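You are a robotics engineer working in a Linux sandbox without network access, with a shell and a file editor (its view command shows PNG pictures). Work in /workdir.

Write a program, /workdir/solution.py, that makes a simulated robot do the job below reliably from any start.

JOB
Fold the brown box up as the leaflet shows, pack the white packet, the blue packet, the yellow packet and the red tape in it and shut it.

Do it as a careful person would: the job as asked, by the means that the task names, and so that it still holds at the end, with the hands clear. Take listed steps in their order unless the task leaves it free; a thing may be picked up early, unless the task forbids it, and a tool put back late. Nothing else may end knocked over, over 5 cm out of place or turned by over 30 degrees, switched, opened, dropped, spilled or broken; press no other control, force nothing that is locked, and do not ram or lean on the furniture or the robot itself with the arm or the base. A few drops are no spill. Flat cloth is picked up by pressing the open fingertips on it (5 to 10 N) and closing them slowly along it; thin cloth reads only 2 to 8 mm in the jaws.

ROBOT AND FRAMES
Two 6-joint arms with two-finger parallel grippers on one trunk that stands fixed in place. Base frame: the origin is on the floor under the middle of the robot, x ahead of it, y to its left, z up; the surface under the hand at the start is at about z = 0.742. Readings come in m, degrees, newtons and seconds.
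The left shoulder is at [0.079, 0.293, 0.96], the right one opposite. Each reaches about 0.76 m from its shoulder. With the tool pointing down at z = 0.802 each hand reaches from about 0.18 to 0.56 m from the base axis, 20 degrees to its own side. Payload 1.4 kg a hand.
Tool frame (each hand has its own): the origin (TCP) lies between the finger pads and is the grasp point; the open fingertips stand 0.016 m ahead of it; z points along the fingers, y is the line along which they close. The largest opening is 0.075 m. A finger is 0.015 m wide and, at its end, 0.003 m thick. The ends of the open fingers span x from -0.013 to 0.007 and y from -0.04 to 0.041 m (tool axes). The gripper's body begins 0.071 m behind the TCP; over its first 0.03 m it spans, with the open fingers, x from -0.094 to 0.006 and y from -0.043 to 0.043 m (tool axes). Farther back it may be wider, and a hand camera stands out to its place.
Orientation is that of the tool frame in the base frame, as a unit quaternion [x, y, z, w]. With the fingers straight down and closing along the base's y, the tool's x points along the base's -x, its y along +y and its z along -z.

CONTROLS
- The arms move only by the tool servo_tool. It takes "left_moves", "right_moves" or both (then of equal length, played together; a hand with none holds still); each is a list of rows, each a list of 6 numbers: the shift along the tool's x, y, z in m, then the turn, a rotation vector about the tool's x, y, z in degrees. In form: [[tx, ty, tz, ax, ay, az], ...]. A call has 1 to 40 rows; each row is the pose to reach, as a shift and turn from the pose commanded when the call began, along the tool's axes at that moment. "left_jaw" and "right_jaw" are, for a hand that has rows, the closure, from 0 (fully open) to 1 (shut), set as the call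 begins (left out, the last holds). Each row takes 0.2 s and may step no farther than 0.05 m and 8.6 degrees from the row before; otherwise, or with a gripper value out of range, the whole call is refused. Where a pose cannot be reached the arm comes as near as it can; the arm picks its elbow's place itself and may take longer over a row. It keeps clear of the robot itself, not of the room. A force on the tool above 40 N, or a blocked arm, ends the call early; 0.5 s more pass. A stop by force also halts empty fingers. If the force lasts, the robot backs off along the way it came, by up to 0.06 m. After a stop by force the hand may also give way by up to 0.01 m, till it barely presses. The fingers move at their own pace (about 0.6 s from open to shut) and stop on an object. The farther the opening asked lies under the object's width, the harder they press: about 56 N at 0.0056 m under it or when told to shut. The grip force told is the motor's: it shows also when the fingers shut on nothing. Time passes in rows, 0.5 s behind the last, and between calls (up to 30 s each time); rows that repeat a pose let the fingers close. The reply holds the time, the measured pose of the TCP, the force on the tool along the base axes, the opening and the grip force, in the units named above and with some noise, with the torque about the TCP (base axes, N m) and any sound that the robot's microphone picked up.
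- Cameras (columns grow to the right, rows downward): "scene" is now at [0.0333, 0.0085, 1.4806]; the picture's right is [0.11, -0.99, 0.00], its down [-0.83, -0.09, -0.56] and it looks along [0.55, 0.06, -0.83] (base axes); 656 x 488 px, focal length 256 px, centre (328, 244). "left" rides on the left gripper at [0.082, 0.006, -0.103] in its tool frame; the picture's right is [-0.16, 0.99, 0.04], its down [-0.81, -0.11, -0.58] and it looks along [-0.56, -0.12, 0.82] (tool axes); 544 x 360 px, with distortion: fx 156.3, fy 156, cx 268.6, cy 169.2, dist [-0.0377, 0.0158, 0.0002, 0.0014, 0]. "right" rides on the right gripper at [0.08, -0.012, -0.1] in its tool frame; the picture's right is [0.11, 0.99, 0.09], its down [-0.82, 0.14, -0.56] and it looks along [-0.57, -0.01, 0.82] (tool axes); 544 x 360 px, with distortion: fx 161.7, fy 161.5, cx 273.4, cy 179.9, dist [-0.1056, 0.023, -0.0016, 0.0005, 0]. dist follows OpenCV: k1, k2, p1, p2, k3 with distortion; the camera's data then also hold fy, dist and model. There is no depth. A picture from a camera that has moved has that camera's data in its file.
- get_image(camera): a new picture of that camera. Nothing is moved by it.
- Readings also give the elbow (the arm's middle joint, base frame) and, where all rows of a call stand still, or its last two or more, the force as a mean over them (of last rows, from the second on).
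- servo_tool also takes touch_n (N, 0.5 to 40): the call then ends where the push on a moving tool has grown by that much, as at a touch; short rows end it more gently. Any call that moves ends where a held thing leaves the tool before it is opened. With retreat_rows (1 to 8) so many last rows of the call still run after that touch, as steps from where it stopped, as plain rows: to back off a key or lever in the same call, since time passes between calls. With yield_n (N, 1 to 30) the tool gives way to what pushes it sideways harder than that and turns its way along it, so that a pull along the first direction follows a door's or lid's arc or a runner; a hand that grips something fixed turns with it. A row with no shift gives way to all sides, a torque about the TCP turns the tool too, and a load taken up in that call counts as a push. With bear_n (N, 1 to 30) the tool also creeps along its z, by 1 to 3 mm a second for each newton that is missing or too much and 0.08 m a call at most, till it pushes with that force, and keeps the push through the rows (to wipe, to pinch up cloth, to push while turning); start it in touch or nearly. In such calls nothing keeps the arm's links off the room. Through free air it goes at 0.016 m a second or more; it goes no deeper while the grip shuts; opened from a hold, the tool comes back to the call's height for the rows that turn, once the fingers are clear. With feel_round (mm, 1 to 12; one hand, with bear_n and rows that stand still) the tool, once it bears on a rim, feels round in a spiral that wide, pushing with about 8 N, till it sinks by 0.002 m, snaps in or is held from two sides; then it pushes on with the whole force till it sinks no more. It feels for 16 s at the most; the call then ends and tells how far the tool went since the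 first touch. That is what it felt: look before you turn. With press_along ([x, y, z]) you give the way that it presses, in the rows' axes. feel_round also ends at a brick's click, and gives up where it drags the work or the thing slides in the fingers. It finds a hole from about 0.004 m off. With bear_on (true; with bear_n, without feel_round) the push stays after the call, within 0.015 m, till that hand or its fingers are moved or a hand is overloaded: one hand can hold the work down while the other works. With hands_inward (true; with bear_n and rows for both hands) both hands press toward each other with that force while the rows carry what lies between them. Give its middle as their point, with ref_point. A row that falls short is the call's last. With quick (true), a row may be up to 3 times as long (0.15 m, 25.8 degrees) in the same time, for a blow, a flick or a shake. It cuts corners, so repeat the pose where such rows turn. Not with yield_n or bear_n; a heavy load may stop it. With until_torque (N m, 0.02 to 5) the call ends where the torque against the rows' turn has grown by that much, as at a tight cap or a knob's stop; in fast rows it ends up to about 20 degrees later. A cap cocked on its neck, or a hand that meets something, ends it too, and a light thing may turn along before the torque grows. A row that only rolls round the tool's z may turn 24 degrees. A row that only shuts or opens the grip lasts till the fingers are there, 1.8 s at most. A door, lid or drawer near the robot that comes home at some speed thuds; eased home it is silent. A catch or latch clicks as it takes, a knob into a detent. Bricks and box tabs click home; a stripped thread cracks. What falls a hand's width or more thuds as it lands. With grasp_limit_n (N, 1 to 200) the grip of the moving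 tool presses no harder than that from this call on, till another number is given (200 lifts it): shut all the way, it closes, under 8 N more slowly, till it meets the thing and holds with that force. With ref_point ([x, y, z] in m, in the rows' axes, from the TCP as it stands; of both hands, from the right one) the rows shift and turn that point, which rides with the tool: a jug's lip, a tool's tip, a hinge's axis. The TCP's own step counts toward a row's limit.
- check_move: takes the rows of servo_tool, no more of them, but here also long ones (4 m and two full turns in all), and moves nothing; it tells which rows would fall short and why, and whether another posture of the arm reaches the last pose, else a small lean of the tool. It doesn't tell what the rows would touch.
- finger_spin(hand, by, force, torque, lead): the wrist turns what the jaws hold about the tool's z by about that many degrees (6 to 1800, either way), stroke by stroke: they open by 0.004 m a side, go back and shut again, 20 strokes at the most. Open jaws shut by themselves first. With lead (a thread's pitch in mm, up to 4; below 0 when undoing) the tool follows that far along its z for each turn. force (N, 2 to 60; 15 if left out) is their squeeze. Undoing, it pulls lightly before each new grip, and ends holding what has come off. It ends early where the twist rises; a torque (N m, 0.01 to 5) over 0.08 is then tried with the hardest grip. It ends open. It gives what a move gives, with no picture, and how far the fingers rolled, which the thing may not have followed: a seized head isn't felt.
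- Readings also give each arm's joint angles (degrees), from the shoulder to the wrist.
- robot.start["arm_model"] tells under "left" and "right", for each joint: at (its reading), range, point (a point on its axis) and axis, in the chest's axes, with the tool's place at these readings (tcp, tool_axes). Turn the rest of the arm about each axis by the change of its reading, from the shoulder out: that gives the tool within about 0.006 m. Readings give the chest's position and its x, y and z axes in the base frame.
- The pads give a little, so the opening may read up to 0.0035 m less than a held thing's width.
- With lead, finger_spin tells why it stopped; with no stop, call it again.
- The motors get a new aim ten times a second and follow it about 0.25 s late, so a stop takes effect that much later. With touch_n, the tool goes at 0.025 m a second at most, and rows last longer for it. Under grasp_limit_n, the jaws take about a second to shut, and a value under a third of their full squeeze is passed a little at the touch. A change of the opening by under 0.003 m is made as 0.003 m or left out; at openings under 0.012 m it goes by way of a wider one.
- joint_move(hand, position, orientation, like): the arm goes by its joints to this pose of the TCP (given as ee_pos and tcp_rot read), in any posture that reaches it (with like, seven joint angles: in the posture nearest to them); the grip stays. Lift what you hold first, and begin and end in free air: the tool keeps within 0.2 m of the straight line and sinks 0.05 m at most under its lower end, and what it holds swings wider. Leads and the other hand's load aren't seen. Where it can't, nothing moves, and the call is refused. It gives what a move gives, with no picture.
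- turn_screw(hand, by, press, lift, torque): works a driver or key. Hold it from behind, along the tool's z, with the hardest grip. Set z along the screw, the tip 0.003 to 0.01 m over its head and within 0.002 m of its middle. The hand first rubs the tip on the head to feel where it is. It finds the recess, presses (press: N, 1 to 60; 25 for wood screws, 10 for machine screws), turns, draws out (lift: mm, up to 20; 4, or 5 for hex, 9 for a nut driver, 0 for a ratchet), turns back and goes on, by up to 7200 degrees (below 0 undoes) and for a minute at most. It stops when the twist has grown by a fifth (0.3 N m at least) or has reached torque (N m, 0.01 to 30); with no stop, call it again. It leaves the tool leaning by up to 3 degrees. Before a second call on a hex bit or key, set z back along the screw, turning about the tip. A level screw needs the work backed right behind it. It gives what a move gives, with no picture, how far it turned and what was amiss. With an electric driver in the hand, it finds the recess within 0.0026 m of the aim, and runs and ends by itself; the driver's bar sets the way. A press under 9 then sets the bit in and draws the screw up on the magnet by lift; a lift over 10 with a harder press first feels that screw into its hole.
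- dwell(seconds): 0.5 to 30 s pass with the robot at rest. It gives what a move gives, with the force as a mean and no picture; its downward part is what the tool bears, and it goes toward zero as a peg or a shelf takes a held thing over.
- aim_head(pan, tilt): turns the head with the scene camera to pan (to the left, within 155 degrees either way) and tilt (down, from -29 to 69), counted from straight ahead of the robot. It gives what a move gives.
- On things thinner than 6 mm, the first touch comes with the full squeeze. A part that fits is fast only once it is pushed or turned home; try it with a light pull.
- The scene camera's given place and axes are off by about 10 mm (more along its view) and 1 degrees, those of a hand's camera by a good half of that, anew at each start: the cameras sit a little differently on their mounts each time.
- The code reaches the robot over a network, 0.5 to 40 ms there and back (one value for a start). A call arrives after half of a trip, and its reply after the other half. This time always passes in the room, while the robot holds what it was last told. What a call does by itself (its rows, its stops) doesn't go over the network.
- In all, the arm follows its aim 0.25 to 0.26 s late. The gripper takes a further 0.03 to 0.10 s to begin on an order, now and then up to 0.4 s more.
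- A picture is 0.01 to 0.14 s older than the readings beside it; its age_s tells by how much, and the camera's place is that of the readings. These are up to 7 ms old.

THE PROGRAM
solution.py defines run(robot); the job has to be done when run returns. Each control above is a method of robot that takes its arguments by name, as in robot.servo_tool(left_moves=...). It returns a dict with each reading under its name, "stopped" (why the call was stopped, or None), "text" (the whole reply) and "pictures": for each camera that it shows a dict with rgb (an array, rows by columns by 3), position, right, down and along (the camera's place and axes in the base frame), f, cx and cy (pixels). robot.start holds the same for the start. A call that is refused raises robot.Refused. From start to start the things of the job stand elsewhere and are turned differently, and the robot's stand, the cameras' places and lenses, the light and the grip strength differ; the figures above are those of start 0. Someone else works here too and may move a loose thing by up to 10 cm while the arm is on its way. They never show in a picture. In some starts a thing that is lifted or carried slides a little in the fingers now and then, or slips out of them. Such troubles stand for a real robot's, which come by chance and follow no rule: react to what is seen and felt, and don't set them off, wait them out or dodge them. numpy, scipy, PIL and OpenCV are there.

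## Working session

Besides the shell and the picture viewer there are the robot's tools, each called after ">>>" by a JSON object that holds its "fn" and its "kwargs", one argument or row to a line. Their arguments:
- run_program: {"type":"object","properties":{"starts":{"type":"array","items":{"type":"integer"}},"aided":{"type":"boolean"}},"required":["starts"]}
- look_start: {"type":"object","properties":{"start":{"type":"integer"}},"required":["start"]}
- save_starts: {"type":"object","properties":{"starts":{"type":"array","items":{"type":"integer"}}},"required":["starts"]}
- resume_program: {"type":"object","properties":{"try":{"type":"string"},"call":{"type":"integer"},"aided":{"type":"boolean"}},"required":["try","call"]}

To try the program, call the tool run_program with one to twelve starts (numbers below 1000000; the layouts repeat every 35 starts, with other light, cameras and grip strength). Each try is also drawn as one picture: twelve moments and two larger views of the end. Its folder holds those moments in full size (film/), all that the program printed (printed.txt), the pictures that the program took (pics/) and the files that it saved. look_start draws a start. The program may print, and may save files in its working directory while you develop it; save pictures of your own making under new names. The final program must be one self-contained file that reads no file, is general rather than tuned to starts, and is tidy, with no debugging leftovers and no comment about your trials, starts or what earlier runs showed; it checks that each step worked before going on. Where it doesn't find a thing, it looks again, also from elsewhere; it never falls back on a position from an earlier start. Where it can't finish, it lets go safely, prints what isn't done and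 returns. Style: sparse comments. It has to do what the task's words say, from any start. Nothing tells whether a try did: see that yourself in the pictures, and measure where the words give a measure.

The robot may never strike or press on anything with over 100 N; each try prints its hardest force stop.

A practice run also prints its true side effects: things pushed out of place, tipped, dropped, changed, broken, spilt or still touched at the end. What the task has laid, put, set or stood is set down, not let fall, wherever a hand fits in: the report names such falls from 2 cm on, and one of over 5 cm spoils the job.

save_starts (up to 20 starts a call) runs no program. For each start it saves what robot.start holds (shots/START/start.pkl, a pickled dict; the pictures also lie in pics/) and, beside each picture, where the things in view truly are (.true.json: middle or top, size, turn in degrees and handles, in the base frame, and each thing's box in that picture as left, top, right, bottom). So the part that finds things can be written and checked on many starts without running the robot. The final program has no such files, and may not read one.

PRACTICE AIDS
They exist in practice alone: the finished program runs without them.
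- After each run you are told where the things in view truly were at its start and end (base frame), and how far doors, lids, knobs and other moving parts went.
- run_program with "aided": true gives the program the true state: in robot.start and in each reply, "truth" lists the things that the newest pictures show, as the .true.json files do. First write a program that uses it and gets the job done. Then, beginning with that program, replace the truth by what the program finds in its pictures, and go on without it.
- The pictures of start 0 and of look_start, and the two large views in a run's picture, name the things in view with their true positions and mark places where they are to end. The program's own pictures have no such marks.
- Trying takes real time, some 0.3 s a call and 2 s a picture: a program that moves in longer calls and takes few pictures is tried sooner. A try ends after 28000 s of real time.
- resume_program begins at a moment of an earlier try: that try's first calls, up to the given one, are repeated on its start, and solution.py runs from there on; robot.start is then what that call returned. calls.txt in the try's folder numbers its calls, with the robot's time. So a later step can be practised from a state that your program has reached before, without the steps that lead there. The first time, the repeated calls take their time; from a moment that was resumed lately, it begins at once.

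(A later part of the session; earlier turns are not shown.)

```bash
cd /workdir; sed -n 1481,1860p solution.py
```

```text
        for peeks in range(4):
            fit = Fit(evidence, expected).run(names, fixed)
            if fit.agreed < 0.62:
                fit = max(fit, Fit(evidence, expected).roam().run(names, fixed), key=lambda each: each.score(each.box))
            unsure = sorted((name for name in fit.leads if fit.doubt(name) > 4.5 + 1.5 * peeks), key=fit.doubt)
            self.place(fit.box)
            if still or peeks == 3 or fit.agreed > 0.62 and len(evidence) > 1 and not unsure:
                break
            if unsure and fit.agreed > 0.62:
                more = self.peek(self.box.cloud(unsure)[::8], lambda view: sum(sharpness(view, self.box, name) ** 0.5 for name in unsure) ** 2, evidence)
            else:
                more = self.peek(self.box.cloud(["floor"])[::8], lambda view: edges(view, self.box)[2].mean(), evidence)
            if not more:
                break
            evidence += more
        if fit.agreed < 0.4 and not still:
            raise Failed("the box is not to be seen as it should be")
        return self.spot(self.sightings(evidence), self.things)

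    def sightings(self, evidence):
        return [Sighting(each, self.table, self.box, [self.leaflet] + [self.box.cloud([name]) for name in PANELS]) for each in evidence]

    def spot(self, sightings, names, tumbled=False):
        """Finds things, first where they were. Gives the names of those that are seen."""
        def plain(find):
            here = self.table @ frame(find.place * [1, 1, 0])
            taken = any(gap(here, other.pose)[0] < 0.022 for other in self.things.values() if other is not thing)
            return find.shown >= 0.5 and find.colour >= 0.1 and not taken

        free = cdist(apply(self.table, GRID.reshape(-1, 3))[:, :2], self.leaflet[::2, :2]).min(1).reshape(GRID.shape[:2]) > 0.025
        seen = set()
        for name in names:
            thing, finds = self.things.get(name), []
            if thing:
                place = six(invert(self.table) @ thing.pose)[[0, 1, 5]] * [MM, MM, 1]
                finds = [(locate(sightings, thing, place, (6, 3, 1.5)), 0.45)]
                if finds[0][0].shown < 0.5 and self.packed(thing) and not tumbled:
                    continue
                finds[0][0].colour += 2 * max(finds[0][0].fit - 0.45, 0)
            if not thing or finds[0][0].fit < 0.8:
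                faces = [np.take(SIZES[name], order) for order in ((0, 1, 2), (0, 2, 1), (1, 2, 0))[:3 if tumbled else 1]]
                places = [*likely_places(sightings, name, free), *(find.place for find, _ in finds)]
                least = 0.8 if thing and finds[0][0].shown < 0.5 else 0.62
                finds += [(locate(sightings, Thing(name, np.eye(4), size), place), least) for size in faces for place in places]
            find, least = max(finds, key=lambda entry: (plain(entry[0]), entry[0].fit - entry[1]))
            if find.fit > least and plain(find):
                seen.add(name)
                now = Thing(name, self.table @ frame(find.place * [1, 1, 0], turn(find.place[2] * UP)), find.size)
                if PANELS["floor"].outside(apply(invert(self.box.pose), now.pose[:3, 3]) / MM) < 0:
                    now = now.moved(frame(CARD * MM * UP))
                if not thing or find.shown > 1.8 or np.any(np.greater(gap(thing.pose, now.pose), (0.005, 8))):
                    self.things[name] = now
        return seen

    def census(self):
        """Looks for all the things, if need be from several places. Gives the names of those that are not found."""
        def merit(view):
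            local = apply(invert(view.pose), points)
            steepness = (view.pose[2, 3] - self.table[2, 3]) / np.linalg.norm(local, axis=1)
            return np.mean(view.shows(local) * (sample(view.hidden, view.pixels(local)) == 0) * steepness ** 2)

        self.park(*self.arms)
        sightings = self.sightings(self.overview())
        missing = set(SIZES) - self.spot(sightings, SIZES)
        places = [self.things[name].pose for name in self.things if name in missing]
        for place in places + [self.box.pose] + [self.table @ frame(place) for place in corners((0.1, 0.28), (0.3, 0, -0.25), [0])]:
            if not missing:
                break
            points = apply(place, corners((-0.05, 0, 0.05), (-0.05, 0, 0.05), [0.02]))
            sightings += self.sightings(self.peek(points, merit, sightings))
            missing -= self.spot(sightings, missing, True)
        return missing


# ---------------------------------------------------------------- folding

SIDES = ("left side", "right side")
FRONT = family("front wall") | {"left front ear", "right front ear"}
COVER = ("back wall", "lid", "flap")
CREASED = {"front wall": 10, "wall top": 51, "inner wall": 8}
RAISED = {"back wall": 42, "lid": 13}
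NUDGED = {"left front ear": 125, "right front ear": 125}
# The inner fingertip's way (mm out from the front crease and up), the hand's tilt, the inner wall's bend, and newtons in and down.
ROLL = ((-27, 66, -44, 60, 3, 1), (-30, 61, -35, 70, 2, 3), (-32, 56, -24, 82, 2, 5), (-32.5, 50, -17, 94, 1, 7), (-32.5, 42, -10, 110, 1, 7),
        (-32.5, 33, 0, 125, 1, 6), (-32.5, 23, 0, 136, 0, 5), (-32.5, 13, 0, 145, 0, 4))
SPRING = 0.6  # the share of its bend that a crease keeps


class Folder(Watcher):
    """Each move is a generator: it plans up to its yield, raising NoWay if it can't, and acts after it."""

    def stroke(self, name, held):
        """Bends a panel on, to the held angle at most: one fingertip pins the card behind the crease, the other takes the panel along."""
        _, length, angle = self.box.crease(name)
        pin = (-min(length + 7, 67 - length * cosd(angle)), CARD / 2)
        held = min(held, 50 - 2.5 * pin[0], 115 if name in SIDES else 180)
        depth = CARD / 2 - np.dot([sind(held), -cosd(held)], pin)
        low, share, press = (-3.5 - min(self.whim, 0.5) * 1.5, 0.08, 31) if angle < 9 else (0, 0, 25)
        touched, nudged = (STANDING, NUDGED) if name in STANDING else ({name, PANELS[name].parent}, {})

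        def end(way):
            if held < 90 + way.tilt:
                return way.tilt, length * cosd(held - way.tilt) - pin[0] * cosd(way.tilt)
            width = max(depth / sind(180 - held + way.tilt), -pin[0] - 24)
            return np.degrees(np.arcsin(depth / width)) + held - 180, width

        def path(way):
            start = way.at(pin, low, 75, press, share)
            bends = ((length * cosd(angle) - pin[0] - 2, angle + 1.2 * way.tilt), (end(way)[1], held))[:1 + (angle > 20)]
            return [start.backed(0.025 + length * sind(angle) * MM), start, way.at(pin, 0, 75).backed(0.075)] + \
                [way.at(pin, way.tilt, width, press).but(box=self.box.bent({name: self.box.angles[name] + bend - angle, **nudged}))
                 for width, bend in bends]

        places = (0, -15, 15, -30, 30) if "wing" in name else (0, -22, 22, -36, 36, -50, 50)
        ways = self.straddles(name, places, (0, -12, 12, -22, 22, -30, 30), (30, 26, 22, 18)[:4 if low else 3])
        for way in ways if low else ():
            # The outer pad has to meet the card's edge, not the table's, and does so badly if the hand leans away from its camera.
            way.cost += 1.5 * (abs(self.on_table(apply(way.hinge, np.r_[way.along, length, 0] * MM)) - 0.004) < 0.012)
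            way.cost += (abs(way.lean) > 15) / 2 + 1.5 * (way.lean * cosd(way.flip) > 0)
        way = first(self.ranked([way for way in ways if way.cost < 1.5 or not self.demand], path, {"floor", *touched}), "the " + name)
        yield way

        def tilt_to(tilts, closer, **options):
            width = arm.opening / MM
            self.go(arm, *(way.at(pin, tilt, max(width - closer / 2, narrowest), press, -0.01, 0.003 * tilt) for tilt in tilts),
                    jaws={arm: max(width - closer, narrowest) * MM}, **options)
            return narrowest + 1.5 < arm.opening / MM < width - 1.5

        arm, (last, narrowest) = way.arm, end(way)
        self.park(self.other(arm))
        self.land(arm, *way.path[:2])
        width = length * cosd(angle) - pin[0]
        jaws = {arm: (width - 11) * MM}
        self.go(arm, way.at(pin, low, width, press, share, drag=-low), jaws=jaws, grasp_limit_n=16 if low else 11, wait=6)
        if low:  # A flat panel is lifted by friction alone, and its edge creeps off the pad unless that is done quickly.
            self.go(arm, *(way.at(pin, tilt, min(width, arm.opening / MM), min(press, 39 - tilt / 2), drag=-low * (tilt < 20)) for tilt in [low] * 5 + [*np.linspace(3.5, way.tilt, 6)]),
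                    jaws=jaws, grasp_limit_n=22)
            press = 24
        else:
            tilt_to(np.linspace(3, way.tilt, 8), 14, grasp_limit_n=11)
        for _ in range(6 * (angle > 20)):
            if not tilt_to([way.tilt] * 2, 11, grasp_limit_n=11 if arm.opening > -pin[0] * MM else 15):
                break
        width = arm.opening / MM
        tilt = last if width < narrowest + 3 else way.tilt
        self.go(arm, way.at(pin, tilt, width, press, 0.3 * (tilt < way.tilt), 0.1), jaws=None, wait=32)
        for share, force in ((0.15, 12), (0.5, 6), (0.75, 0)):
            self.go(arm, way.at(np.add(pin, (0, 3 * (not force))), tilt * (1 - share), width + share * (75 - width), force), grasp_limit_n=200)
        self.go(arm, way.path[2])
        self.watch({name: self.box.angles[name] + min(20, SPRING * held - angle)})

    def lay_over(self, name, held):
        """Pinches a raised side's edge and presses it over."""
        def pinch(way, bend, opening=0, load=1):
            tilt = np.clip(bend - 90, 0, way.tilt)
            tip = np.array([[cosd(bend), cosd(tilt)], [sind(bend), sind(tilt)]]) @ [length - 10 - 4 * abs(sind(way.lean)), -opening / 2]
            press = load * np.interp(bend, (70, 90, 130, 150), (0, 9, 17, 22))
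            return way.at(tip, tilt, opening, press).but(box=self.box.bent({name: bend}))

        def path(way):
            start, end = pinch(way, angle, 32, 0), pinch(way, 95, 26, 0)
            return [start.backed(0.04), start, pinch(way, angle, 0, 0), pinch(way, 120), pinch(way, held), end, end.backed(0.04)]

        _, length, angle = self.box.crease(name)
        ways = self.straddles(name, (0, -25, 25, -50, 50), (0, -12, 12, -22, 22, -30, 30), (28, 22, 16))
        way = first(self.ranked(ways, path, family(name)), "the " + name)
        yield way

        arm = way.arm
        self.park(self.other(arm))
        self.travel(arm, way.path[0])
        self.go(arm, way.path[1])
        self.settle(arm, arm.goal)
        self.go(arm, Stance(arm.goal), grasp_limit_n=38, wait=6)
        for bends in np.split(np.linspace(angle, held, 21), 3):
            radius = np.hypot(*apply(invert(way.hinge), arm.pose[:3, 3])[1:]) / MM
            if arm.opening < 0.0015 or radius > length + 2:
                raise Setback(f"the {name} slips from the fingers")
            self.go(arm, *(pinch(way, bend) for bend in bends), grasp_limit_n=38 if bends[0] < 80 else 25)
        self.dwell(7)
        self.go(arm, *(pinch(way, 95 + (held - 95) * load, 0, load) for load in np.linspace(0.9, 0, 10)), jaws=None)
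        self.go(arm, way.path[-2], grasp_limit_n=200, wait=3)
        self.go(arm, way.path[-1])
        self.watch({name: SPRING * held})

    def fold_ear(self, name, held):
        """Pushes an ear round its crease while the other hand holds the box down."""
        hinge, _, angle = self.box.crease(name)
        point = (-3 * np.sign(hinge[2, 0]), 46)

        def push(way, bend, force=0.0):
            return way.against(self.box.bent({name: bend}), name, point, force)

        def path(way):
            stances = [push(way, bend) for bend in np.linspace(angle - 15, held, 6)]
            return [stances[0].shifted(0.045 * UP).but(box=None), *stances, push(way, 0.45 * held).shifted(0.045 * UP)]

        ways = self.pokes(hinge[:3, 3])
        for way in ways:
            way.cost += max(0, 1 + 2 * way.axes[:, 0] @ hinge[:3, 1]) + ((way.arm is self.left) != ("front" in name))
        spots = list(product((0, -35, 35), (255, 200, 125) if "front" in name else (-122, -175, -60)))
        way, pin = first(self.pinned(self.ranked(ways, path, {name}), spots, 12), "the " + name)
        yield way, pin

        arm = way.arm
        self.park(arm)
        self.land(pin.arm, pin.path[0], pin.path[-1])
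        self.travel(arm, way.path[0])
        self.go(arm, way.path[1])
        self.go(arm, *[push(way, bend, bend / 120) for bend in np.linspace(angle - 15, held, 24)[1:]])
        self.dwell(7)
        self.go(arm, *[push(way, bend) for bend in np.linspace(held, 0.45 * held, 10)[1:]], way.path[-1])
        self.leave(pin.arm, pin.path[0])
        self.park(pin.arm)
        self.watch({name: SPRING * held})

    def behind(self, way, wall, mark, opening, force=0.0):
        """The outer pad against the front wall or the panels on it, its tip level with a mark that far (mm) from the floor."""
        bends = np.cumsum([wall, self.box.angles["wall top"], self.box.angles["inner wall"]])
        ends = np.cumsum([0] + [PANELS[name].length for name in STANDING])
        chain = np.vstack([[0, 0], np.cumsum(np.diff(ends)[:, None] * np.c_[cosd(bends), sind(bends)], 0)])
        profile = np.vstack([[np.interp(mark, ends, line) for line in chain.T], chain[ends > mark]])
        across, back = turn(way.tilt * UP)[:2, :2].T
        tip = across * (np.max(profile @ across) + CARD / 2) + back * (profile[0] @ back)
        tip += back * max(0, 3 - tip[1]) / back[1]
        push = way.hinge[:3, :3] @ turn(135 * EX) @ unit(np.r_[0, profile[np.argmax(profile @ across)]]) * force
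        return way.at(tip - across * opening, way.tilt, opening).but(push=push, box=self.box.bent({"front wall": wall}))

    def raise_front(self):
        """Lifts the inner wall's edge, so that the front wall's crease gives, while the other hand holds the floor down."""
        def path(way):
            start = self.behind(way, wall, 92, 30).shifted(0.008 * way.hinge[:3, 1])
            end = self.behind(way, 42, 92, 50).shifted(0.012 * way.hinge[:3, 1])
            return [start.backed(0.04), start, *(self.behind(way, bend, 92, 50, 4) for bend in np.linspace(wall, 76, 8)), end, end.backed(0.04)]

        wall = self.box.angles["front wall"]
        ways = self.straddles("front wall", (0, -25, 25, -50), (0, -12, 12, -24), (-36, -42))
        way, pin = first(self.pinned(self.ranked(ways, path, STANDING), list(product((0, 35), (10, -20, 35))), 18), "the inner wall")
        yield way, pin

        arm = way.arm
        self.park(pin.arm)
        self.travel(arm, way.path[0])
        self.land(pin.arm, pin.path[0], pin.path[-1])
        self.go(arm, way.path[1])
        self.settle(arm, arm.goal)
        self.go(arm, way.path[2].but(push=-3 * way.hinge[:3, 1]), speed=0.02, wait=1)
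        self.go(arm, *way.path[2:-2], speed=0.04)
        self.dwell(7)
        self.go(arm, *way.path[-2:])
        self.leave(pin.arm, pin.path[0])
        self.park(pin.arm)
        self.watch({"front wall": 42})

    def crease_top(self):
        """Clamps the wall's top flat with the inner wall and tilts both, so that the first of its two creases gives first."""
        def clamp(way, bend, load=0.0):
            wall, bend = np.interp(bend, (-50, 0, 42), (86, 36, 2)), max(bend, 0)
            box = self.box.bent({"front wall": wall, "wall top": 0.85 * bend, "inner wall": 0.15 * bend, **NUDGED})
            tip = turn(wall * UP)[:2, :2] @ [np.interp(bend, (40, 100), (46, 49)), CARD / 2]
            press = np.interp(bend, (50, 80), (25, 20)) * load
            return way.at(tip, wall + bend - 90, np.interp(bend, (0, 40, 100), (3, 6, 3)), press, 0.2, 0.4 * load).but(box=box)

        def loose(way, box, angle, height):
            crease = apply(invert(way.hinge) @ box.frames["wall top"], PANELS["wall top"].hinge[:3, 3])[1:] / MM
            return way.at(crease + turn(angle * UP)[:2, :2] @ [height, 18], angle - 90, 30).but(box=box)

        def path(way):
            start, end = loose(way, self.box, slope, -5), loose(way, self.box.bent(CREASED), 72, 8)
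            return [start.backed(0.08), start, *(clamp(way, bend, bend > 0) for bend in (36 - slope, 0, 42, 80, 88 + way.tilt)), end, end.backed(0.07)]

        slope = self.box.angles["front wall"] + self.box.crease("inner wall")[2] / 2
        ways = self.straddles("front wall", (0, -12, 12, -26, 26, -42, 42), (0, -10, 10, -20, 20, -28, 28), (5,))
        way = first(self.ranked(ways, path, STANDING), "the inner wall")
        yield way

        arm = way.arm
        self.park(self.other(arm))
        self.travel(arm, way.path[0])
        self.go(arm, way.path[1])
        self.settle(arm, arm.goal)
        self.go(arm, way.path[2], jaws={arm: 0}, grasp_limit_n=200, wait=3)
        self.go(arm, *(clamp(way, bend, np.clip(bend / 14, 0, 1)) for bend in np.linspace(36 - slope, 42, 16)), jaws=None, wait=6)
        if (arm.pose - arm.goal)[2, 3] > 0.01:
            raise Setback("the front wall doesn't go down")
        self.go(arm, *(clamp(way, bend, 1) for bend in np.linspace(34, 88 + way.tilt, 18)), jaws=None)
        self.dwell(8)
        self.go(arm, *(clamp(way, 70 + (18 + way.tilt) * load, load) for load in np.linspace(0.85, 0.2, 6)), jaws=None)
        self.go(arm, clamp(way, 75).but(opening=0.02), wait=3)
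        self.go(arm, *way.path[-2:])
        self.watch(CREASED)

    def roll_front(self):
        """One finger stands the front wall up and backs it, the other turns the inner wall down."""
        def path(way):
            start = self.behind(way, wall, 40, 75).shifted(0.008 * way.hinge[:3, 1])
            stances = [self.behind(way, bend, 40, 75) for bend in np.linspace(wall, 86, 7)]
            stances += [self.behind(way, 86, 40, opening) for opening in (69, 63, 57, 51, 45)]
            for *tip, tilt, bend, drag, press in ROLL:
                box = self.box.bent({"front wall": 90, "wall top": min(0.8 * bend, 90), "inner wall": max(0.2 * bend, bend - 90)})
                stances.append(way.at(tip, tilt, 38, press, drag=drag).but(box=box))
            return [start.shifted(0.06 * way.hinge[:3, 1] + 0.06 * UP), start, *stances, stances[-1].backed(0.07)]

        wall = self.box.angles["front wall"]
        ways = self.straddles("front wall", (0, -25, 25, -45), (0, -12, 12, -24), (-46,), [self.left])
        way, pin = first(self.pinned(self.ranked(ways, path, FRONT | {"floor"}), list(product((0, 35), (0, 20))), 22), "the front wall")
        yield way, pin

        arm, self.clicks = way.arm, 0
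        self.park(pin.arm)
        self.travel(arm, way.path[0])
        self.land(pin.arm, pin.path[0], pin.path[-1])
        self.go(arm, way.path[1], grasp_limit_n=200)
        for stance in way.path[2:14]:
            self.insist(arm, stance, 11, "the front wall")
        for stance in way.path[14:-1]:
            self.go(arm, stance, speed=0.03, wait=2)
            if (arm.pose - arm.goal)[2, 3] > 0.02:
                raise Setback("the inner wall jams")
        self.insist(arm, stance, 13, "the inner wall")
        self.box = self.box.bent(STANDING)
        self.squeeze_front(way)
        self.leave(pin.arm, pin.path[0])
        self.park(arm)
        self.watch(STANDING)

    def squeeze_front(self, way):
        """Presses the walls' feet together, then rubs the inner wall down so that its tabs enter their slots."""
        def around(height, opening=0, press=0):
            return way.at((-8.5, height), 0, 10, press, 0.5).but(opening=opening * MM)

        arm = way.arm
        self.go(arm, around(12), grasp_limit_n=200, wait=5)
        for limit in (12, 9, 7, 5):
            self.go(arm, around(8, 0, 8), grasp_limit_n=limit, wait=5)
        self.go(arm, around(6), jaws=None)
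        self.go(arm, around(6, 30), grasp_limit_n=200, wait=3)
        self.lift_off(arm, around(6, 30).backed(0.07))

    def mend_front(self):
        """Squeezes the standing front walls once more."""
        def path(way):
            return [way.at((-20, 12), 0, 32).backed(distance) for distance in (0.07, 0)]

        way = first(self.ranked(self.straddles("front wall", (0, -25, 25), (0, -12, 12, -24, 24)), path, FRONT | {"floor"}), "the front wall")
        yield way

        self.park(self.other(way.arm))
        self.travel(way.arm, way.path[0])
        self.go(way.arm, way.path[1])
        self.squeeze_front(way)
        self.watch(STANDING)

    def lock_front(self, along):
        """Presses the tabs home, with the fingertips' edge across the wall's top."""
        def path(way):
            stance = Stance(frame(apply(self.box.pose, np.array([along, -92, 55]) * MM), way.axes), 0, -28 * UP)
            return [stance.shifted(0.035 * UP), stance]

        ways = [way for arm in self.arms for way in self.squared(arm, (-5, -15, -25), spins=(90, -90))]
        way = first(self.ranked(ways, path, FRONT), "the front wall's top")
        yield way

        self.park(self.other(way.arm))
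        self.land(way.arm, *way.path)
        self.go(way.arm, way.path[1].but(push=-31 * UP), wait=20)
        self.leave(way.arm, way.path[0])
        self.watch(STANDING)

    def raise_back(self):
        """Draws the back wall up by the taut lid, so that its crease gives first, and then pushes both over."""
        def bent(total):
            lid = max(total - 90, min(total / 4, 10))
            return self.box.bent({"back wall": total - lid, "lid": lid, "flap": np.interp(total, (30, 80), (70, 50))})

        def pull(way):
            def grip(bend, force=0.0):
                box = self.box.bent({"back wall": bend, "lid": 0, "flap": self.box.angles["flap"] + 4})
                return way.around(box, "flap", 18).but(push=box.frames["lid"][:3, :3] @ [0, force, force / 4])
```

```bash
cd /workdir; sed -n 1861,2200p solution.py
```

```text
            start, end = way.around(self.box, "flap", 18, 24), grip(way.tilt)
            return [start.backed(0.04), start, way.around(self.box, "flap", 18),
                    *(grip(bend, 4) for bend in np.linspace(self.box.angles["back wall"], way.tilt, 7)[1:]),
                    end, end.but(opening=0.03), end.but(opening=0.03).backed(0.04)]

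        def push(way, total):
            reach = np.interp(total, (10, 25, 50, 80), (170, 165, 160, 70))
            return way.against(bent(total), "lid", (way.along, reach), palm=True).but(box=bent(total + 6))

        def shove(way):
            start = push(way, 12).shifted(0.02 * self.box.pose[:3, 1])
            return [start.backed(0.05), start] + [push(way, total) for total in (12, 25, 50, 80, 100, 120)] + [push(way, 50).backed(0.05)]

        pulls = self.straddles("flap", (0, 30, -30), (0, -15, 15, -30, 30), (60, 50, 42), [self.right])
        puller = first(self.ranked(pulls, pull, family("lid")), "the flap")
        shoves = [way for along in (0, 40) for way in self.squared(self.right, (-40, -34), along=along)]
        pusher = first(self.ranked(shoves, shove, family("back wall")), "the lid")
        pin = first(self.pins(puller, list(product((0, 35), (-45, -25, -60))), 16, puller.path[3:-3:2] + pusher.path[-3:-1]), "the box's floor")
        yield puller, pusher, pin

        arm = self.right
        self.park(pin.arm)
        self.travel(arm, puller.path[0])
        self.land(pin.arm, pin.path[0], pin.path[-1])
        self.go(arm, puller.path[1])
        self.go(arm, puller.path[2], wait=3)
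        self.go(arm, *puller.path[3:-3], speed=0.05)
        self.dwell(7)
        for stance in puller.path[-3:]:
            self.go(arm, stance, wait=1)
        self.box = bent(25)
        self.travel(arm, pusher.path[0])
        self.go(arm, *pusher.path[1:3], speed=0.04)
        self.go(arm, *[push(pusher, total) for total in range(15, 121, 5)])
        self.dwell(7)
        self.go(arm, *[push(pusher, total) for total in range(115, 45, -5)], pusher.path[-1])
        self.box = self.box.bent(RAISED)
        self.leave(pin.arm, pin.path[0])
        self.park(arm)
        self.watch({**RAISED, "flap": 55})

    def shut(self):
        """One hand pushes the lid over; the other is first a stop before the box, then tucks the flap in."""
        def bent(total, flap=55):
            wall = min(np.interp(total, (0, 64, 125), (0, 45, 90)), total - min(self.box.angles["lid"], 55))
            return self.box.bent({"back wall": wall, "lid": total - wall, "flap": flap})

        def push(way, total, force=0.0):
            reach = np.interp(total, (50, 80, 150), (160, 66, 60)) if total < 150 else 52 / sind(total - 90)
            stance = way.against(bent(total), "lid", (way.along, reach), force, True, 0.075 if total < 153 else 0.066)
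            return stance if total < 140 else stance.but(push=-force * UP)

        def round_to(way, total):
            """A lid whose crease has given is pushed close to that crease, or its wings come down before the back wall is up."""
            force = np.interp(total, (78, 135), (0, 2))
            if not limp:
                return push(way, total, force)
            return way.against(bent(total), "lid", (way.along, np.interp(total, (50, 85), (160, 5))), force, True, 0.018)

        def tuck(way, total, flap):
            box, upward = bent(total, flap), way.axes[:, 1] * np.sign(way.axes[2, 1])
            return Stance(frame(apply(box.frames["flap"], [way.along * MM, 0.361, -0.0015]) + upward * 0.0375, way.axes), 0.075, box=box)

        def pushes(way):
            return [round_to(way, start).backed(0.05), *(round_to(way, total) for total in (start, 85, 110, up)),
                    push(way, 167, 2), push(way, 180, 12), push(way, 180).backed(0.05)]

        def stops(way):
            stance = way.at(apply(self.box.pose, [way.along * MM, -0.102, -0.002]), 8).but(box=bent(up))
            aside = stance.backed(0.07).shifted(0.04 * (UP - self.box.pose[:3, 1]))
            return [stance.backed(0.07), stance, aside.but(opening=0.075, box=bent(160, 45))]

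        def tucks(way):
            return [tuck(way, 152, 50).backed(0.045), tuck(way, 154, 55), tuck(way, 159, 92), tuck(way, 167.5, 101)]

        now = self.box.angles["back wall"] + self.box.angles["lid"]
        limp = self.box.angles["lid"] > 26
        start, up = 40 if now < 92 else 80, 148 if limp else 140
        touched = set(SIZES) | family("back wall")
        lid, stop, flap = first(((lid, stop, flap) for along in (0, 25)
                                 for lid in self.ranked(self.squared(self.right, (-36,), (0, 8, -8), along=along), pushes, touched)
                                 for flap in islice(self.ranked(self.squared(self.left, (25, 32, 40), (0, 10, -10), along=along), tucks, touched | FRONT, lid.path[4:6]), 1)
                                 for stop in self.ranked(self.squared(self.left, (35, 42, 28), along=along), stops, touched | FRONT | {"floor"}, lid.path[4:5])),
                                "the lid")
        yield lid, stop, flap

        def both(upper, lower, angle, press=0.0):
            force = np.clip(self.left.push + 0.8 * self.left.lack(), -np.r_[5, 5, 2, 0, 0, 0], np.r_[5, 5, 1, 0, 0, 0])
            upper, lower = push(lid, upper, press), tuck(flap, lower, angle)
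            paths = {self.right: [(upper.pose, upper.push - force * [1, 1, 0, 0, 0, 0])], self.left: [(lower.pose, force)]}
            stopped = self.move(paths, speed=0.03, wait=1)["stopped"]
            return not stopped and gap(self.left.pose, lower.pose)[0] < 0.011

        def tuck_in(rest):
            """The fingertip bends the flap past the front wall and, by its friction, draws it down behind it."""
            self.travel(self.left, tuck(flap, 152, rest - 6).backed(0.045))
            self.go(self.left, tuck(flap, 152, rest - 6), tuck(flap, 154, rest))
            press = np.interp(rest, (60, 80), (1, 4))
            steps = [(154, 159, angle) for angle in (*np.arange(rest + 3, 90, 6), 92)] + [(156, 161, 97), (158, 162, 101), (159, 163, 104), (159, 163, 106)]
            done = all(both(*step) for step in steps + [(total - 3, total, 107, press) for total in (165, 166.5, 167.5)] + [(169, 168, 107, 5)])
            away = Stance(self.left.pose, 0.075).shifted(0.006 * UP - 0.01 * self.box.pose[:3, 1])
            self.go(self.left, away, away.backed(0.05), speed=0.04)
            return done

        self.park(self.right)
        if now < 158:
            self.land(self.left, *stop.path[:2])
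        else:
            self.travel(self.left, stop.path[2])
        self.travel(self.right, lid.path[0])
        self.go(self.right, *[round_to(lid, total) for total in np.linspace(start, up, 20)], speed=0.06)
        for reach in (18, 32, 46, 60) if limp else ():
            self.go(self.right, lid.against(bent(up), "lid", (lid.along, reach), 2, True, (reach + 7) * MM), speed=0.04)
        if now < 158:
            self.leave(self.left, stop.path[0])
            self.go(self.left, stop.path[2])
        self.watch({"lid": max(up - 95, now - 89), "flap": self.box.angles["flap"]}, True, {"back wall": 89})
        if not limp:
            self.go(self.right, *[push(lid, total, 3) for total in (140, 146, 152)], speed=0.04)
        self.go(self.right, push(lid, 156, 3), speed=0.04, wait=2)
        self.watch({"lid": 68, "flap": self.box.angles["flap"]}, True, {"back wall": 90})
        if self.box.angles["lid"] > 58 and tuck_in(self.box.angles["flap"]):
            self.go(self.right, *[push(lid, total, 5) for total in (174, 177, 180)], push(lid, 180, 12), speed=0.03, wait=10)
            self.go(self.right, push(lid, 180), push(lid, 180).shifted(0.004 * (UP + self.box.pose[:3, 1])), lid.path[-1], speed=0.02)
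            self.box = bent(180, 87)
        else:
            self.park(self.left)
            self.go(self.right, *[push(lid, total) for total in range(155, 75, -10)], push(lid, 80).backed(0.05))
            self.box = self.box.bent({"back wall": 54, "lid": 44, "flap": 60})
        self.watch({name: self.box.angles[name] for name in COVER}, still=True)
        self.park(self.right)
        self.watch({name: self.box.angles[name] for name in COVER})

    def press_lid(self):
        """Presses the lid down on the walls."""
        def path(way):
            stance = way.at(way.place, 14)
            return [stance.shifted(0.06 * UP), stance]

        way = first(self.ranked(self.pokes(apply(self.box.pose, [0, -0.06, 0.053])), path, {*PANELS, *SIZES}), "the lid")
        yield way

        self.park(self.other(way.arm))
        self.land(way.arm, *way.path)
        self.dwell(4)
        self.leave(way.arm, way.path[0])
        self.watch({name: self.box.angles[name] for name in COVER})


# ---------------------------------------------------------------- moving things

HANDY = np.array([0.42, -0.02])  # where both arms get at the box best


class Packer(Folder):
    def free(self, thing):
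        """The room around a thing on the table."""
        others = np.vstack([self.clutter({thing.name}), self.box.cloud(), self.leaflet])
        return min(cdist(thing.cloud[::3, :2], others[:, :2]).min(), self.on_table(thing.cloud))

    def slots(self, thing):
        """Places for a thing in the free quarters of the box, with their costs."""
        others, places = self.clutter({thing.name}), []
        for corner, spin in product(corners(*INSIDE.T, [0])[:, :2], range(0, 360, 30 if thing.round else 90)):
            half = np.sign(corner) * np.roll(thing.size[:2], spin // 90) / 2
            inner, outer = INSIDE.mean(0) + half + 3 * np.sign(corner), corner - half
            for shares in product((0.6, 0), repeat=2):
                pose = self.box.pose @ frame(np.r_[inner + shares * (outer - inner), CARD / 2] * MM, turn(spin * UP))
                if cdist(thing.moved(pose @ invert(thing.pose)).cloud, others).min() > 0.005:
                    places.append((-0.3 * sum(shares), pose))
        return places

    def spots(self, thing, swept=()):
        """Free places for a thing on the table, some within either arm's reach, with their costs."""
        def reach(arm, pose):
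            return np.linalg.norm((pose[:3, 3] - arm.points[0])[:2])

        packers = self.arms if swept else [min(self.arms, key=lambda arm: reach(arm, self.box.pose) - 0.06 * (arm is self.left))]
        disc, places = Thing(thing.name, np.eye(4), (72, 72, 20)), []
        for place in corners(np.arange(0.05, 0.5, 0.025), np.arange(0.36, -0.37, -0.025), [0]):
            pose = self.table @ frame(place)
            clear = pose[0, 3] > 0.21 and all(cdist([pose[:2, 3]], points[:, :2]).min() > 0.055 for points in swept)
            if clear and self.free(disc.moved(pose)) > 0.01:
                places.append((10 * max(min(reach(arm, pose) for arm in packers), 0.42, 0.74 - pose[0, 3]) - 5 * place[1], pose))
        places.sort(key=lambda entry: entry[0])
        chosen = {k for arm in self.arms for k in [k for k, (_, pose) in enumerate(places) if reach(arm, pose) < 0.66][:16]}
        return [(places[k][0], places[k][1] @ frame(axes=turn(spin * UP))) for k in chosen for spin in range(0, 360, 30)]

    def carries(self, thing, places):
        """Ways to take a thing by two of its sides and set it down at one of the places."""
        def take(grip):
            stance = grip.at(thing.pose[:3, 3] + 0.004 * UP, opening=min(grip.width + grip.play, 0.075))
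            stance = stance.shifted(grip.axes[:, 2] * [1, 1, 0] * grip.ahead)
            return [stance.shifted(0.045 * UP), stance, stance.but(opening=grip.width).shifted(lift)]

        def put(way):
            end = grip.path[1].but(pose=way.motion @ grip.path[1].pose, opening=grip.width + 0.007)
            aside, (length, angle) = np.cross(UP, (end.pose - grip.path[1].pose)[:3, 3]) * way.bow, gap(end.pose, grip.path[1].pose)
            over = [grip.path[2].but(pose=frame(aside * sind(180 * share)) @ blend(grip.path[2].pose, end.shifted(lift).pose, share))
                    for share in np.linspace(0, 1, 3 + int(max(length / 0.035, angle / 25)))]
            return [*over, end.shifted(lift / 2), end]

        def passes(pose, bow):
            """Whether the thing itself keeps clear of what stands higher than it is carried."""
            shares, line = np.linspace(0, 1, 20)[:, None], (pose - thing.pose)[:3, 3]
            rooms = tall.query(thing.pose[:3, 3] + lift + shares * line + np.sin(np.pi * shares) * np.cross(UP, line) * bow)[0]
            return rooms.min() >= min(rooms[0] - 0.002, rooms[-1] - 0.002, 0.045)

        standing = np.vstack([self.leaflet, self.box.cloud()])
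        tall = KDTree(standing[standing[:, 2] > self.box.pose[2, 3] + 0.064])
        lift, grips = (self.box.pose[2, 3] + 0.068 - thing.pose[2, 3]) * UP, []
        for arm, spin, lean, play in product(self.arms, range(0, 360, 30 if thing.round else 90), (0, 14, 24, 34, 44), (0.024, 0.011)):
            width = thing.size[1 - spin // 90 % 2] * MM
            grips.append(Poke(arm=arm, axes=thing.pose[:3, :3] @ turn(spin * UP) @ turn(-lean * EY) @ DOWN, width=width, play=play, lean=lean,
                              ahead=0.005 if lean < 40 else -0.012, cost=lean / 60 + 10 * width - 50 * play))
        cheap = min((cost for cost, _ in places), default=0) + 0.5
        ends = [(cost + 2 * abs(bow), pose, bow) for cost, pose in places for bow in (0, -0.15, 0.15, -0.3, 0.3)
                if (not bow or abs(bow) * gap(pose, thing.pose)[0] > 0.07) and passes(pose, bow)]
        for tier in ([end for end in ends if end[0] < cheap], [end for end in ends if end[0] >= cheap]):
            tried = []
            for grip in self.ranked(grips, take, {thing.name, "floor"}):
                tried.append((grip.arm, grip.lean))
                if tried.count(tried[-1]) <= 4:
                    ways = [Poke(arm=grip.arm, grip=grip, motion=pose @ invert(thing.pose), cost=cost, bow=bow) for cost, pose, bow in tier]
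                    ways = (way for way in self.random.permutation(ways) if way.arm.solve(way.motion @ grip.path[1].pose)[1] > 1)
                    yield from self.ranked(list(islice(ways, 80)), put, {thing.name, "floor"})

    def carry(self, name, places):
        """Takes a thing to one of the places that a function gives for it."""
        way = first(self.carries(self.things[name], places(self.things[name])), "the " + name)
        yield way, way.grip

        def holding():
            return abs(arm.opening - way.grip.width) < 0.006

        def set_down(stance):
            self.move({arm: stance.shifted(-0.002 * UP).pose}, speed=0.05, wait=1)
            self.go(arm, stance, grasp_limit_n=200, wait=2)
            self.go(arm, stance.shifted(0.066 * UP), speed=0.06)

        arm, before = way.arm, self.things[name].pose
        self.park(self.other(arm))
        self.travel(arm, way.grip.path[0])
        if name not in self.watch(still=True) and not self.setbacks:
            raise Setback(f"the {name} is not seen under the hand")
        if np.any(np.greater(gap(before, self.things[name].pose), (0.008, 10))):
            return
        motion = self.things[name].pose @ invert(before)
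        above, start, raised = (stance.but(pose=motion @ stance.pose) for stance in way.grip.path)
        self.go(arm, above, start.shifted(0.024 * UP))
        self.settle(arm, arm.goal)
        self.go(arm, start.but(pose=frame(-0.024 * UP) @ arm.goal), speed=0.04, wait=1)
        if arm.pose[2, 3] > start.pose[2, 3] + 0.008:
            raise Setback(f"the fingers came down on the {name}")
        self.go(arm, start, jaws={arm: 0}, grasp_limit_n=10, wait=6)
        self.unsettled.add(name)
        for leg in ([raised], way.path[1:-2], way.path[-2:-1]):
            if not holding() or self.move({arm: [stance.pose for stance in leg]}, speed=0.06, wait=1)["stopped"]:
                if holding():
                    self.move({arm: [frame((raised.pose - arm.pose)[2, 3] * UP) @ arm.pose, raised.pose]}, speed=0.06)
                if holding():
                    set_down(start)
                raise Setback(f"the {name} is not carried off")
        set_down(way.path[-1])
        self.unsettled.remove(name)
        self.things[name] = self.things[name].moved(way.motion @ invert(motion))
        self.watch()

    def slide(self, name):
        """Draws a thing that is too far off to be gripped nearer, with a fingertip on its top or hooked behind it."""
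        def path(way):
            stance = way.at(way.place, 0 if thing.round else 4)
            end = stance.but(pose=frame(way.shift) @ stance.pose, push=stance.push[:3] - 0.5 * stance.push[2] * unit(way.shift))
            return [stance.shifted(0.03 * UP), stance, end, end.shifted(0.03 * UP)]

        thing, ways = self.things[name], []
        arms = [arm for arm in self.arms if np.linalg.norm(arm.points[0] - thing.pose[:3, 3]) > 0.45]
        for arm, swerve, length, hook in product(arms, (0, -25, 25, -50, 50), (0.09, 0.05), [0] if thing.round else (0, 12, 24)):
            shift = turn(swerve * UP) @ unit((arm.points[0] - thing.pose[:3, 3]) * [1, 1, 0]) * length
            if min(self.free(thing.moved(frame(shift * share))) for share in (0.25, 0.5, 0.75, 1)) > min(self.free(thing) - 0.002, 0.008):
                behind = hook + 0.5 / np.max(np.abs(unit(shift) @ thing.pose[:3, :3]) / thing.size) if hook else -4
                place = thing.pose[:3, 3] + ((thing.size[2] - 8 * thing.round) * UP - behind * unit(shift)) * MM
                for way in self.pokes(place, (35, 45, 55, 62, 68), (0, -90, 90), arms=[arm]):
                    way.shift, way.cost = shift, (way.cost + 7 / hook if hook else 4 * way.cost) + abs(swerve) / 60 - 10 * length
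                    ways.append(way)
        way = first(self.ranked(ways, path, {name}), "the " + name)
        yield way

        self.park(self.other(way.arm))
        self.land(way.arm, *way.path[:2])
        self.go(way.arm, way.path[2], speed=0.03)
        self.leave(way.arm, way.path[3])
        self.things[name] = thing.moved(frame(way.shift))
        if name in self.watch() and gap(thing.pose, self.things[name].pose)[0] < 0.02:
            raise Setback(f"the {name} doesn't follow the finger")

    def awkwardness(self, pose):
        return np.linalg.norm(pose[:2, 3] - HANDY) + 0.002 * gap(pose, frame(axes=turn(180 * UP)))[1]

    def blocking(self, swept):
        """The things that the box would come too near to on its way."""
        middles = np.array([thing.pose[:2, 3] for thing in self.things.values()]).reshape(-1, 2)
        now, least = (cdist(middles, points[:, :2]).min(1) for points in (swept[0], np.vstack(swept)))
        return [name for name, near in zip(self.things, least < np.minimum(now - 0.003, 0.05)) if near and not self.packed(self.things[name])]

    def courses(self):
        """Courses on which the box could slide elsewhere, handiest end first, each with what it sweeps."""
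        start, found = self.box.pose, []
        shape = apply(invert(start), self.box.cloud()[::3])
        front = apply(invert(self.table), self.leaflet)[:, 0].min()
        for x, y, yaw in product(np.arange(0.1, 0.25, 0.02), np.arange(-0.04, 0.29, 0.03), range(-24, 33, 8)):
            end = self.table @ frame([x, y, CARD / 2 * MM], turn((180 + yaw) * UP))
            local = apply(invert(self.table) @ end, shape)
            if local[:, 0].max() > front - 0.012 or local[:, 1].max() > TABLE[2, 1] * MM or np.all(np.less(gap(start, end), (0.012, 5))):
                continue
            course = [blend(start, end, share) for share in np.linspace(0, 1, 4)]
            swept = [apply(pose, shape) for pose in course]
            found.append((self.awkwardness(end) + gap(start, end)[0] / 4 + 0.08 * len(self.blocking(swept)), course, swept))
        return [entry[1:] for entry in sorted(found, key=lambda entry: entry[0])]

    def drag(self, course):
        """Slides the box by one of its raised sides."""
        def path(way):
            grip = way.around(self.box.bent({way.name: way.tilt}), way.name, 30)
            moved = [grip.but(pose=pose @ invert(course[0]) @ grip.pose, box=Carton(pose, grip.box.angles)) for pose in course]
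            start, end = grip.but(opening=0.04), moved[-1].but(opening=0.04)
            return [start.backed(0.05), start, *moved, end, end.backed(0.05)]

        ways = [Straddle(**vars(way), name=name) for name in SIDES if self.box.angles[name] > 45
                for way in self.straddles(name, (0, -40, 40), (0, -15, 15, -30, 30), np.minimum(self.box.angles[name] + np.array([15, 5]), 90))]
        way = first(self.ranked(ways, path, SIDES), "the box's sides")
        yield way

        self.park(self.other(way.arm))
        self.travel(way.arm, way.path[0])
        self.go(way.arm, way.path[1])
        self.go(way.arm, way.path[2], wait=3)
        self.go(way.arm, *way.path[3:-2], speed=0.05)
        self.place(Carton(course[-1], self.box.angles))
        self.go(way.arm, way.path[-2], wait=2)
```

```bash
cd /workdir; sed -n 2201,2420p solution.py
```

```text
        self.go(way.arm, way.path[-1])
        self.watch()


# ---------------------------------------------------------------- the job

PACKING = ("red tape", "white packet", "blue packet", "yellow packet")


class Job(Packer):
    working = ()  # the creases that a mishap may have changed

    def possible(self, moves, pose, without=(), demand=0.3, angles=()):
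        """Whether the moves would have roomy ways with the box at a pose."""
        kept, self.demand, self.ignored = (self.box, self.things), demand, without
        self.place(Carton(pose, self.box.angles).bent(dict(angles)))
        try:
            for move, *arguments in moves:
                ways = next(move(*arguments))
                if move == self.carry:
                    self.things[arguments[0]] = self.things[arguments[0]].moved(ways[0].motion)
            return True
        except NoWay:
            return False
        finally:
            (self.box, self.things), self.demand, self.ignored = kept, 0.0, ()

    def act(self, move, *arguments):
        steps = move(*arguments)
        next(steps)
        try:
            next(steps, None)
            self.setbacks = 0
        except (NoWay, Setback):
            self.setbacks += 1
            self.withdraw()
            self.watch({name: self.box.angles[name] for name in self.working}, still=True)
            self.park(*self.arms)
            self.watch({name: self.box.angles[name] for name in self.working})

    def do(self, *move, then=()):
        """Makes a move; first brings the box to where it, and if possible the later ones, can be made."""
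        for _ in range(8):
            try:
                for later, *arguments in then:
                    next(later(*arguments))
                return self.act(*move)
            except NoWay as lack:
                if not any(self.make_way([move, *then], demand) for demand in (0.3, 0.05)):
                    if not then:
                        raise
                    then = ()
        raise Failed("the box doesn't get to a place where it can be worked on")

    def make_way(self, moves, demand=0.3):
        """Slides the box to where the moves can be made, and first takes the things out of its way."""
        for course, swept in self.courses():
            blocking = self.blocking(swept)
            clearing = [(self.carry, name, partial(self.spots, swept=swept)) for name in blocking]
            if self.possible(moves, course[-1], blocking, demand) and self.possible([(self.drag, course)], course[0], blocking, demand) \
                    and self.possible(clearing, course[0], demand=0.0):
                with suppress(NoWay):
                    for move in clearing:
                        self.act(*move)
                    if not self.blocking(swept):
                        self.act(self.drag, course)
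                return True
        return False

    def centre(self):
        """Slides the box to a handier place, if there is one."""
        for course, swept in self.courses():
            if self.awkwardness(course[-1]) < self.awkwardness(course[0]) - 0.04:
                if not self.blocking(swept) and self.possible([(self.drag, course)], course[0]):
                    return self.act(self.drag, course)

    def crease(self, name, enough, held):
        self.working = [name]
        for _ in range(18):
            angle = self.box.crease(name)[2]
            if angle >= enough * (1 - 0.05 * self.whim):
                self.whim = 0
                return
            move = self.fold_ear if "ear" in name else self.lay_over if angle > 58 and name in SIDES else self.stroke, name, held
            if self.whim > 0.7 and angle < 58:
                self.make_way([move])
            self.do(*move)
            self.whim = min(self.whim + 0.4, 1.2) if self.box.crease(name)[2] < angle + 4 else 0
        raise Failed(f"the {name} doesn't stay folded")

    def front(self):
        mends = [(self.lock_front, 0), (self.mend_front,), (self.lock_front, -45), (self.lock_front, 45)]
        pressed = False
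        for tries in range(14):
            self.working = STANDING
            wall, bend = self.box.angles["front wall"], self.box.angles["wall top"] + self.box.angles["inner wall"]
            if bend > 160:
                if self.clicks >= 2 and pressed or not mends:
                    return
                pressed = self.lock_front in mends[0]
                self.do(*mends.pop(0))
            elif bend > 42:
                self.do(self.roll_front)
            elif wall > 26:
                self.do(self.crease_top)
            else:
                self.crease("inner wall", min(10 + 3 * tries, 19), 50)
                self.working = STANDING
                self.do(self.raise_front)
        raise Failed("the front wall doesn't lock")

    def prepare(self):
        for arm in self.arms:
            self.jump(arm, arm.forward(np.r_[arm.inverse(arm.read)[0][0], arm.inverse(self.parked(arm))[0][1:]]))
            self.jump(arm, self.parked(arm))
        if not any(self.survey() for _ in range(3)):
            raise Failed("the cameras don't agree on the blank")
        self.census()

    def fold_tray(self):
        sides = SIDES[::1 if self.box.pose[0, 3] < 0.39 else -1]
        for side in sides[::1 if self.possible([(self.stroke, sides[0], 150)], self.box.pose, demand=0.0) else -1]:
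            self.crease(side, 83, 150)
            self.centre()
        for ear in ("left front", "right front", "left back", "right back"):
            self.crease(ear + " ear", 77, 150)
        self.front()

    def fold_lid(self):
        self.centre()
        for side in ("left", "right"):
            self.crease(side + " wing", 89, 165)
        self.crease("flap", 45, 97)
        self.do(self.fetch, then=[(self.raise_back,), (self.shut,)])
        self.working = COVER
        for enough in (28, 20, 18, 16):
            self.do(self.raise_back, then=[(self.shut,)])
            if self.box.angles["back wall"] > enough:
                return
        raise Failed("the back wall doesn't come up")

    def fetch(self):
        """Takes into the tray what the raised lid would cut off. A quarter stays free for the hand that holds the floor down."""
        def slots(thing):
            return [(cost, pose) for cost, pose in self.slots(thing) if gap(pose, self.box.pose @ frame([0.035, -0.035, 0]))[0] > 0.04]

        yield ()
        for name in PACKING * 2:
            behind = name in self.things and apply(invert(self.box.pose), self.things[name].pose[:3, 3])[1] > 0.09
            if behind and not self.possible([(self.carry, name, self.slots)], self.box.pose, angles=RAISED):
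                with suppress(NoWay):
                    self.act(self.carry, name, slots)

    def pack(self):
        self.working, made = (), []
        for _ in range(40):
            if missing := self.census():
                raise Failed("not found: the " + ", the ".join(missing))
            loose = [name for name in PACKING if not self.packed(self.things[name])]
            for name in self.unsettled - set(loose):
                self.unsettled.remove(name)
                with suppress(NoWay):
                    self.act(self.carry, name, self.slots)
                break
            else:
                if not loose:
                    return
                self.pack_one(loose, made)
        raise Failed("the things don't get into the box")

    def pack_one(self, loose, made):
        """Takes one of the things into the box, or else nearer to it."""
        moves = [(self.carry, name, places) for places in (self.slots, self.spots) for name in loose] + [(self.slide, name) for name in loose]
        moves = [move for move in moves if made.count(move) < (2 if self.spots in move else 10)]
        for move in moves:
            with suppress(NoWay):
                self.act(*move)
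                return made.append(move)
        if not any(self.make_way([move], 0.15) for move in moves):
            raise Failed("no hand gets at the " + " or the ".join(loose))

    def close(self):
        self.working, pressed = COVER, False
        for left in range(8, -1, -1):
            total = self.box.angles["back wall"] + self.box.angles["lid"]
            tucked = self.box.angles["flap"] > (45 if total > 174 else 78)
            if tucked and total > (174 if pressed else 179):
                return
            pressed = tucked and total > 166
            if left < 8 and not pressed:
                self.centre()
            if left:
                self.do(self.press_lid if pressed else self.shut)
        raise Failed("the lid doesn't stay shut")

    def work(self):
        stages = {"find the box": self.prepare, "fold its walls": self.fold_tray, "fold its lid": self.fold_lid,
                  "pack it": self.pack, "shut it": self.close}
        try:
            for task in list(stages):
                stages[task]()
                del stages[task]
        except Exception as trouble:
            print(f"Not done: {', '.join(stages)} ({trouble}).")
        if self.table is not None:
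            with suppress(Failed, self.robot.Refused):
                if stages:
                    self.withdraw()
                self.park(*self.arms)


def run(robot):
    Job(robot).work()
```

```bash
cd /workdir/dev; cat ed.py; grep -n "as lack" -B2 -A4 job.py; grep -n "\.project(\|\.force\b" *.py | grep -v "^old" | cut -c1-110 | head -30; sed -n 1616p ../solution.py; grep -n "A flat panel is lifted" -A4 fold.py
```

```text
def sub(f,*pairs):
    s=open(f).read()
    for a,b in zip(pairs[::2],pairs[1::2]):
        assert s.count(a)==1,(f,s.count(a),a)
        s=s.replace(a,b)
    open(f,'w').write(s)
45-                    next(later(*arguments))
46-                return self.act(*move)
47:            except NoWay as lack:
48-                log('  no way', lack, WHYS); WHYS.clear()  #D
49-                if not any(self.make_way([move, *then], demand) for demand in (0.3, 0.05)):
50-                    if not then:
51-                        raise
arm.py:36:        self.opening, self.force = 0.075, np.zeros(3)
dbg.py:55:    log(f'  {rig.robot.calls} {what}:', *[f"{a.name[0]} {f(apply(B, a.pose[:3,3])*1000)} e{f(B[:3,:3
e3.py:8:            o=np.clip(v.project(apply(d['true'].pose,[0,.08,.03])).astype(int)-[110,66],0,[436,368]); 
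i2.py:8:            c=v.project(apply(d['st']['table'],[.25,.25,0])).astype(int); im=cv2.resize(im[c[1]-90:c[1
i4.py:17:            im=sample(v.rgb,v.project(apply(t.pose,g))); ring=np.hypot(g[...,0],g[...,1])>.045
i7.py:11:            v=s.view; p=v.project(apply(th.pose,(rim(th.outline,6.9)[0]+th.size[2]*UP)*MM)); z=np.cli
r4.py:15:                c=v.project(apply(d['true'].pose,[0,.08,0])).astype(int); im=cv2.resize(im[c[1]-66:c[
r5.py:9:            c=v.project(apply(d['true'].pose,[-.08,0,0])).astype(int)-[136,90]; k=2; im=cv2.resize(im[
r5.py:11:        for n,t in st['things'].items(): cv2.putText(im,n[0],tuple(map(int,np.clip((v.project(t[0][:3
rig.py:26:            arm.opening, arm.force = reply[arm.name + "_opening"], np.array(reply[arm.name + "_wrist
t11.py:8:    cv2.fillPoly(view.hidden,[view.project(apply(box,np.c_[OUTLINE,np.zeros(len(OUTLINE))]*MM)).astyp
x1.py:4:    def show(w): log(w, (r.read[:3,3]-r.aim[:3,3])*1000, r.inverse(r.read)[0]-r.inverse(r.aim)[0], r.f
x3.py:11:        out.append(f"{B.crease(name)[2]:.0f}/{arm.opening*1000:.1f}/{s.robot.reply[arm.name+'_grip_fo
            self.go(arm, *(way.at(pin, tilt, min(width, arm.opening / MM), min(press, 39 - tilt / 2), drag=-low * (tilt < 20)) for tilt in [low] * 5 + [*np.linspace(3.5, way.tilt, 6)]),
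63:        if low:  # A flat panel is lifted by friction alone, and its edge creeps off the pad unless that is done quickly.
64-            self.go(arm, *(way.at(pin, tilt, min(width, arm.opening / MM), min(press, 39 - tilt / 2), drag=-low * (tilt < 20)) for tilt in [low] * 5 + [*np.linspace(3.5, way.tilt, 6)]),
65-                    jaws=jaws, grasp_limit_n=22); self.say('break', way)
66-            press = 24
67-        else:
```

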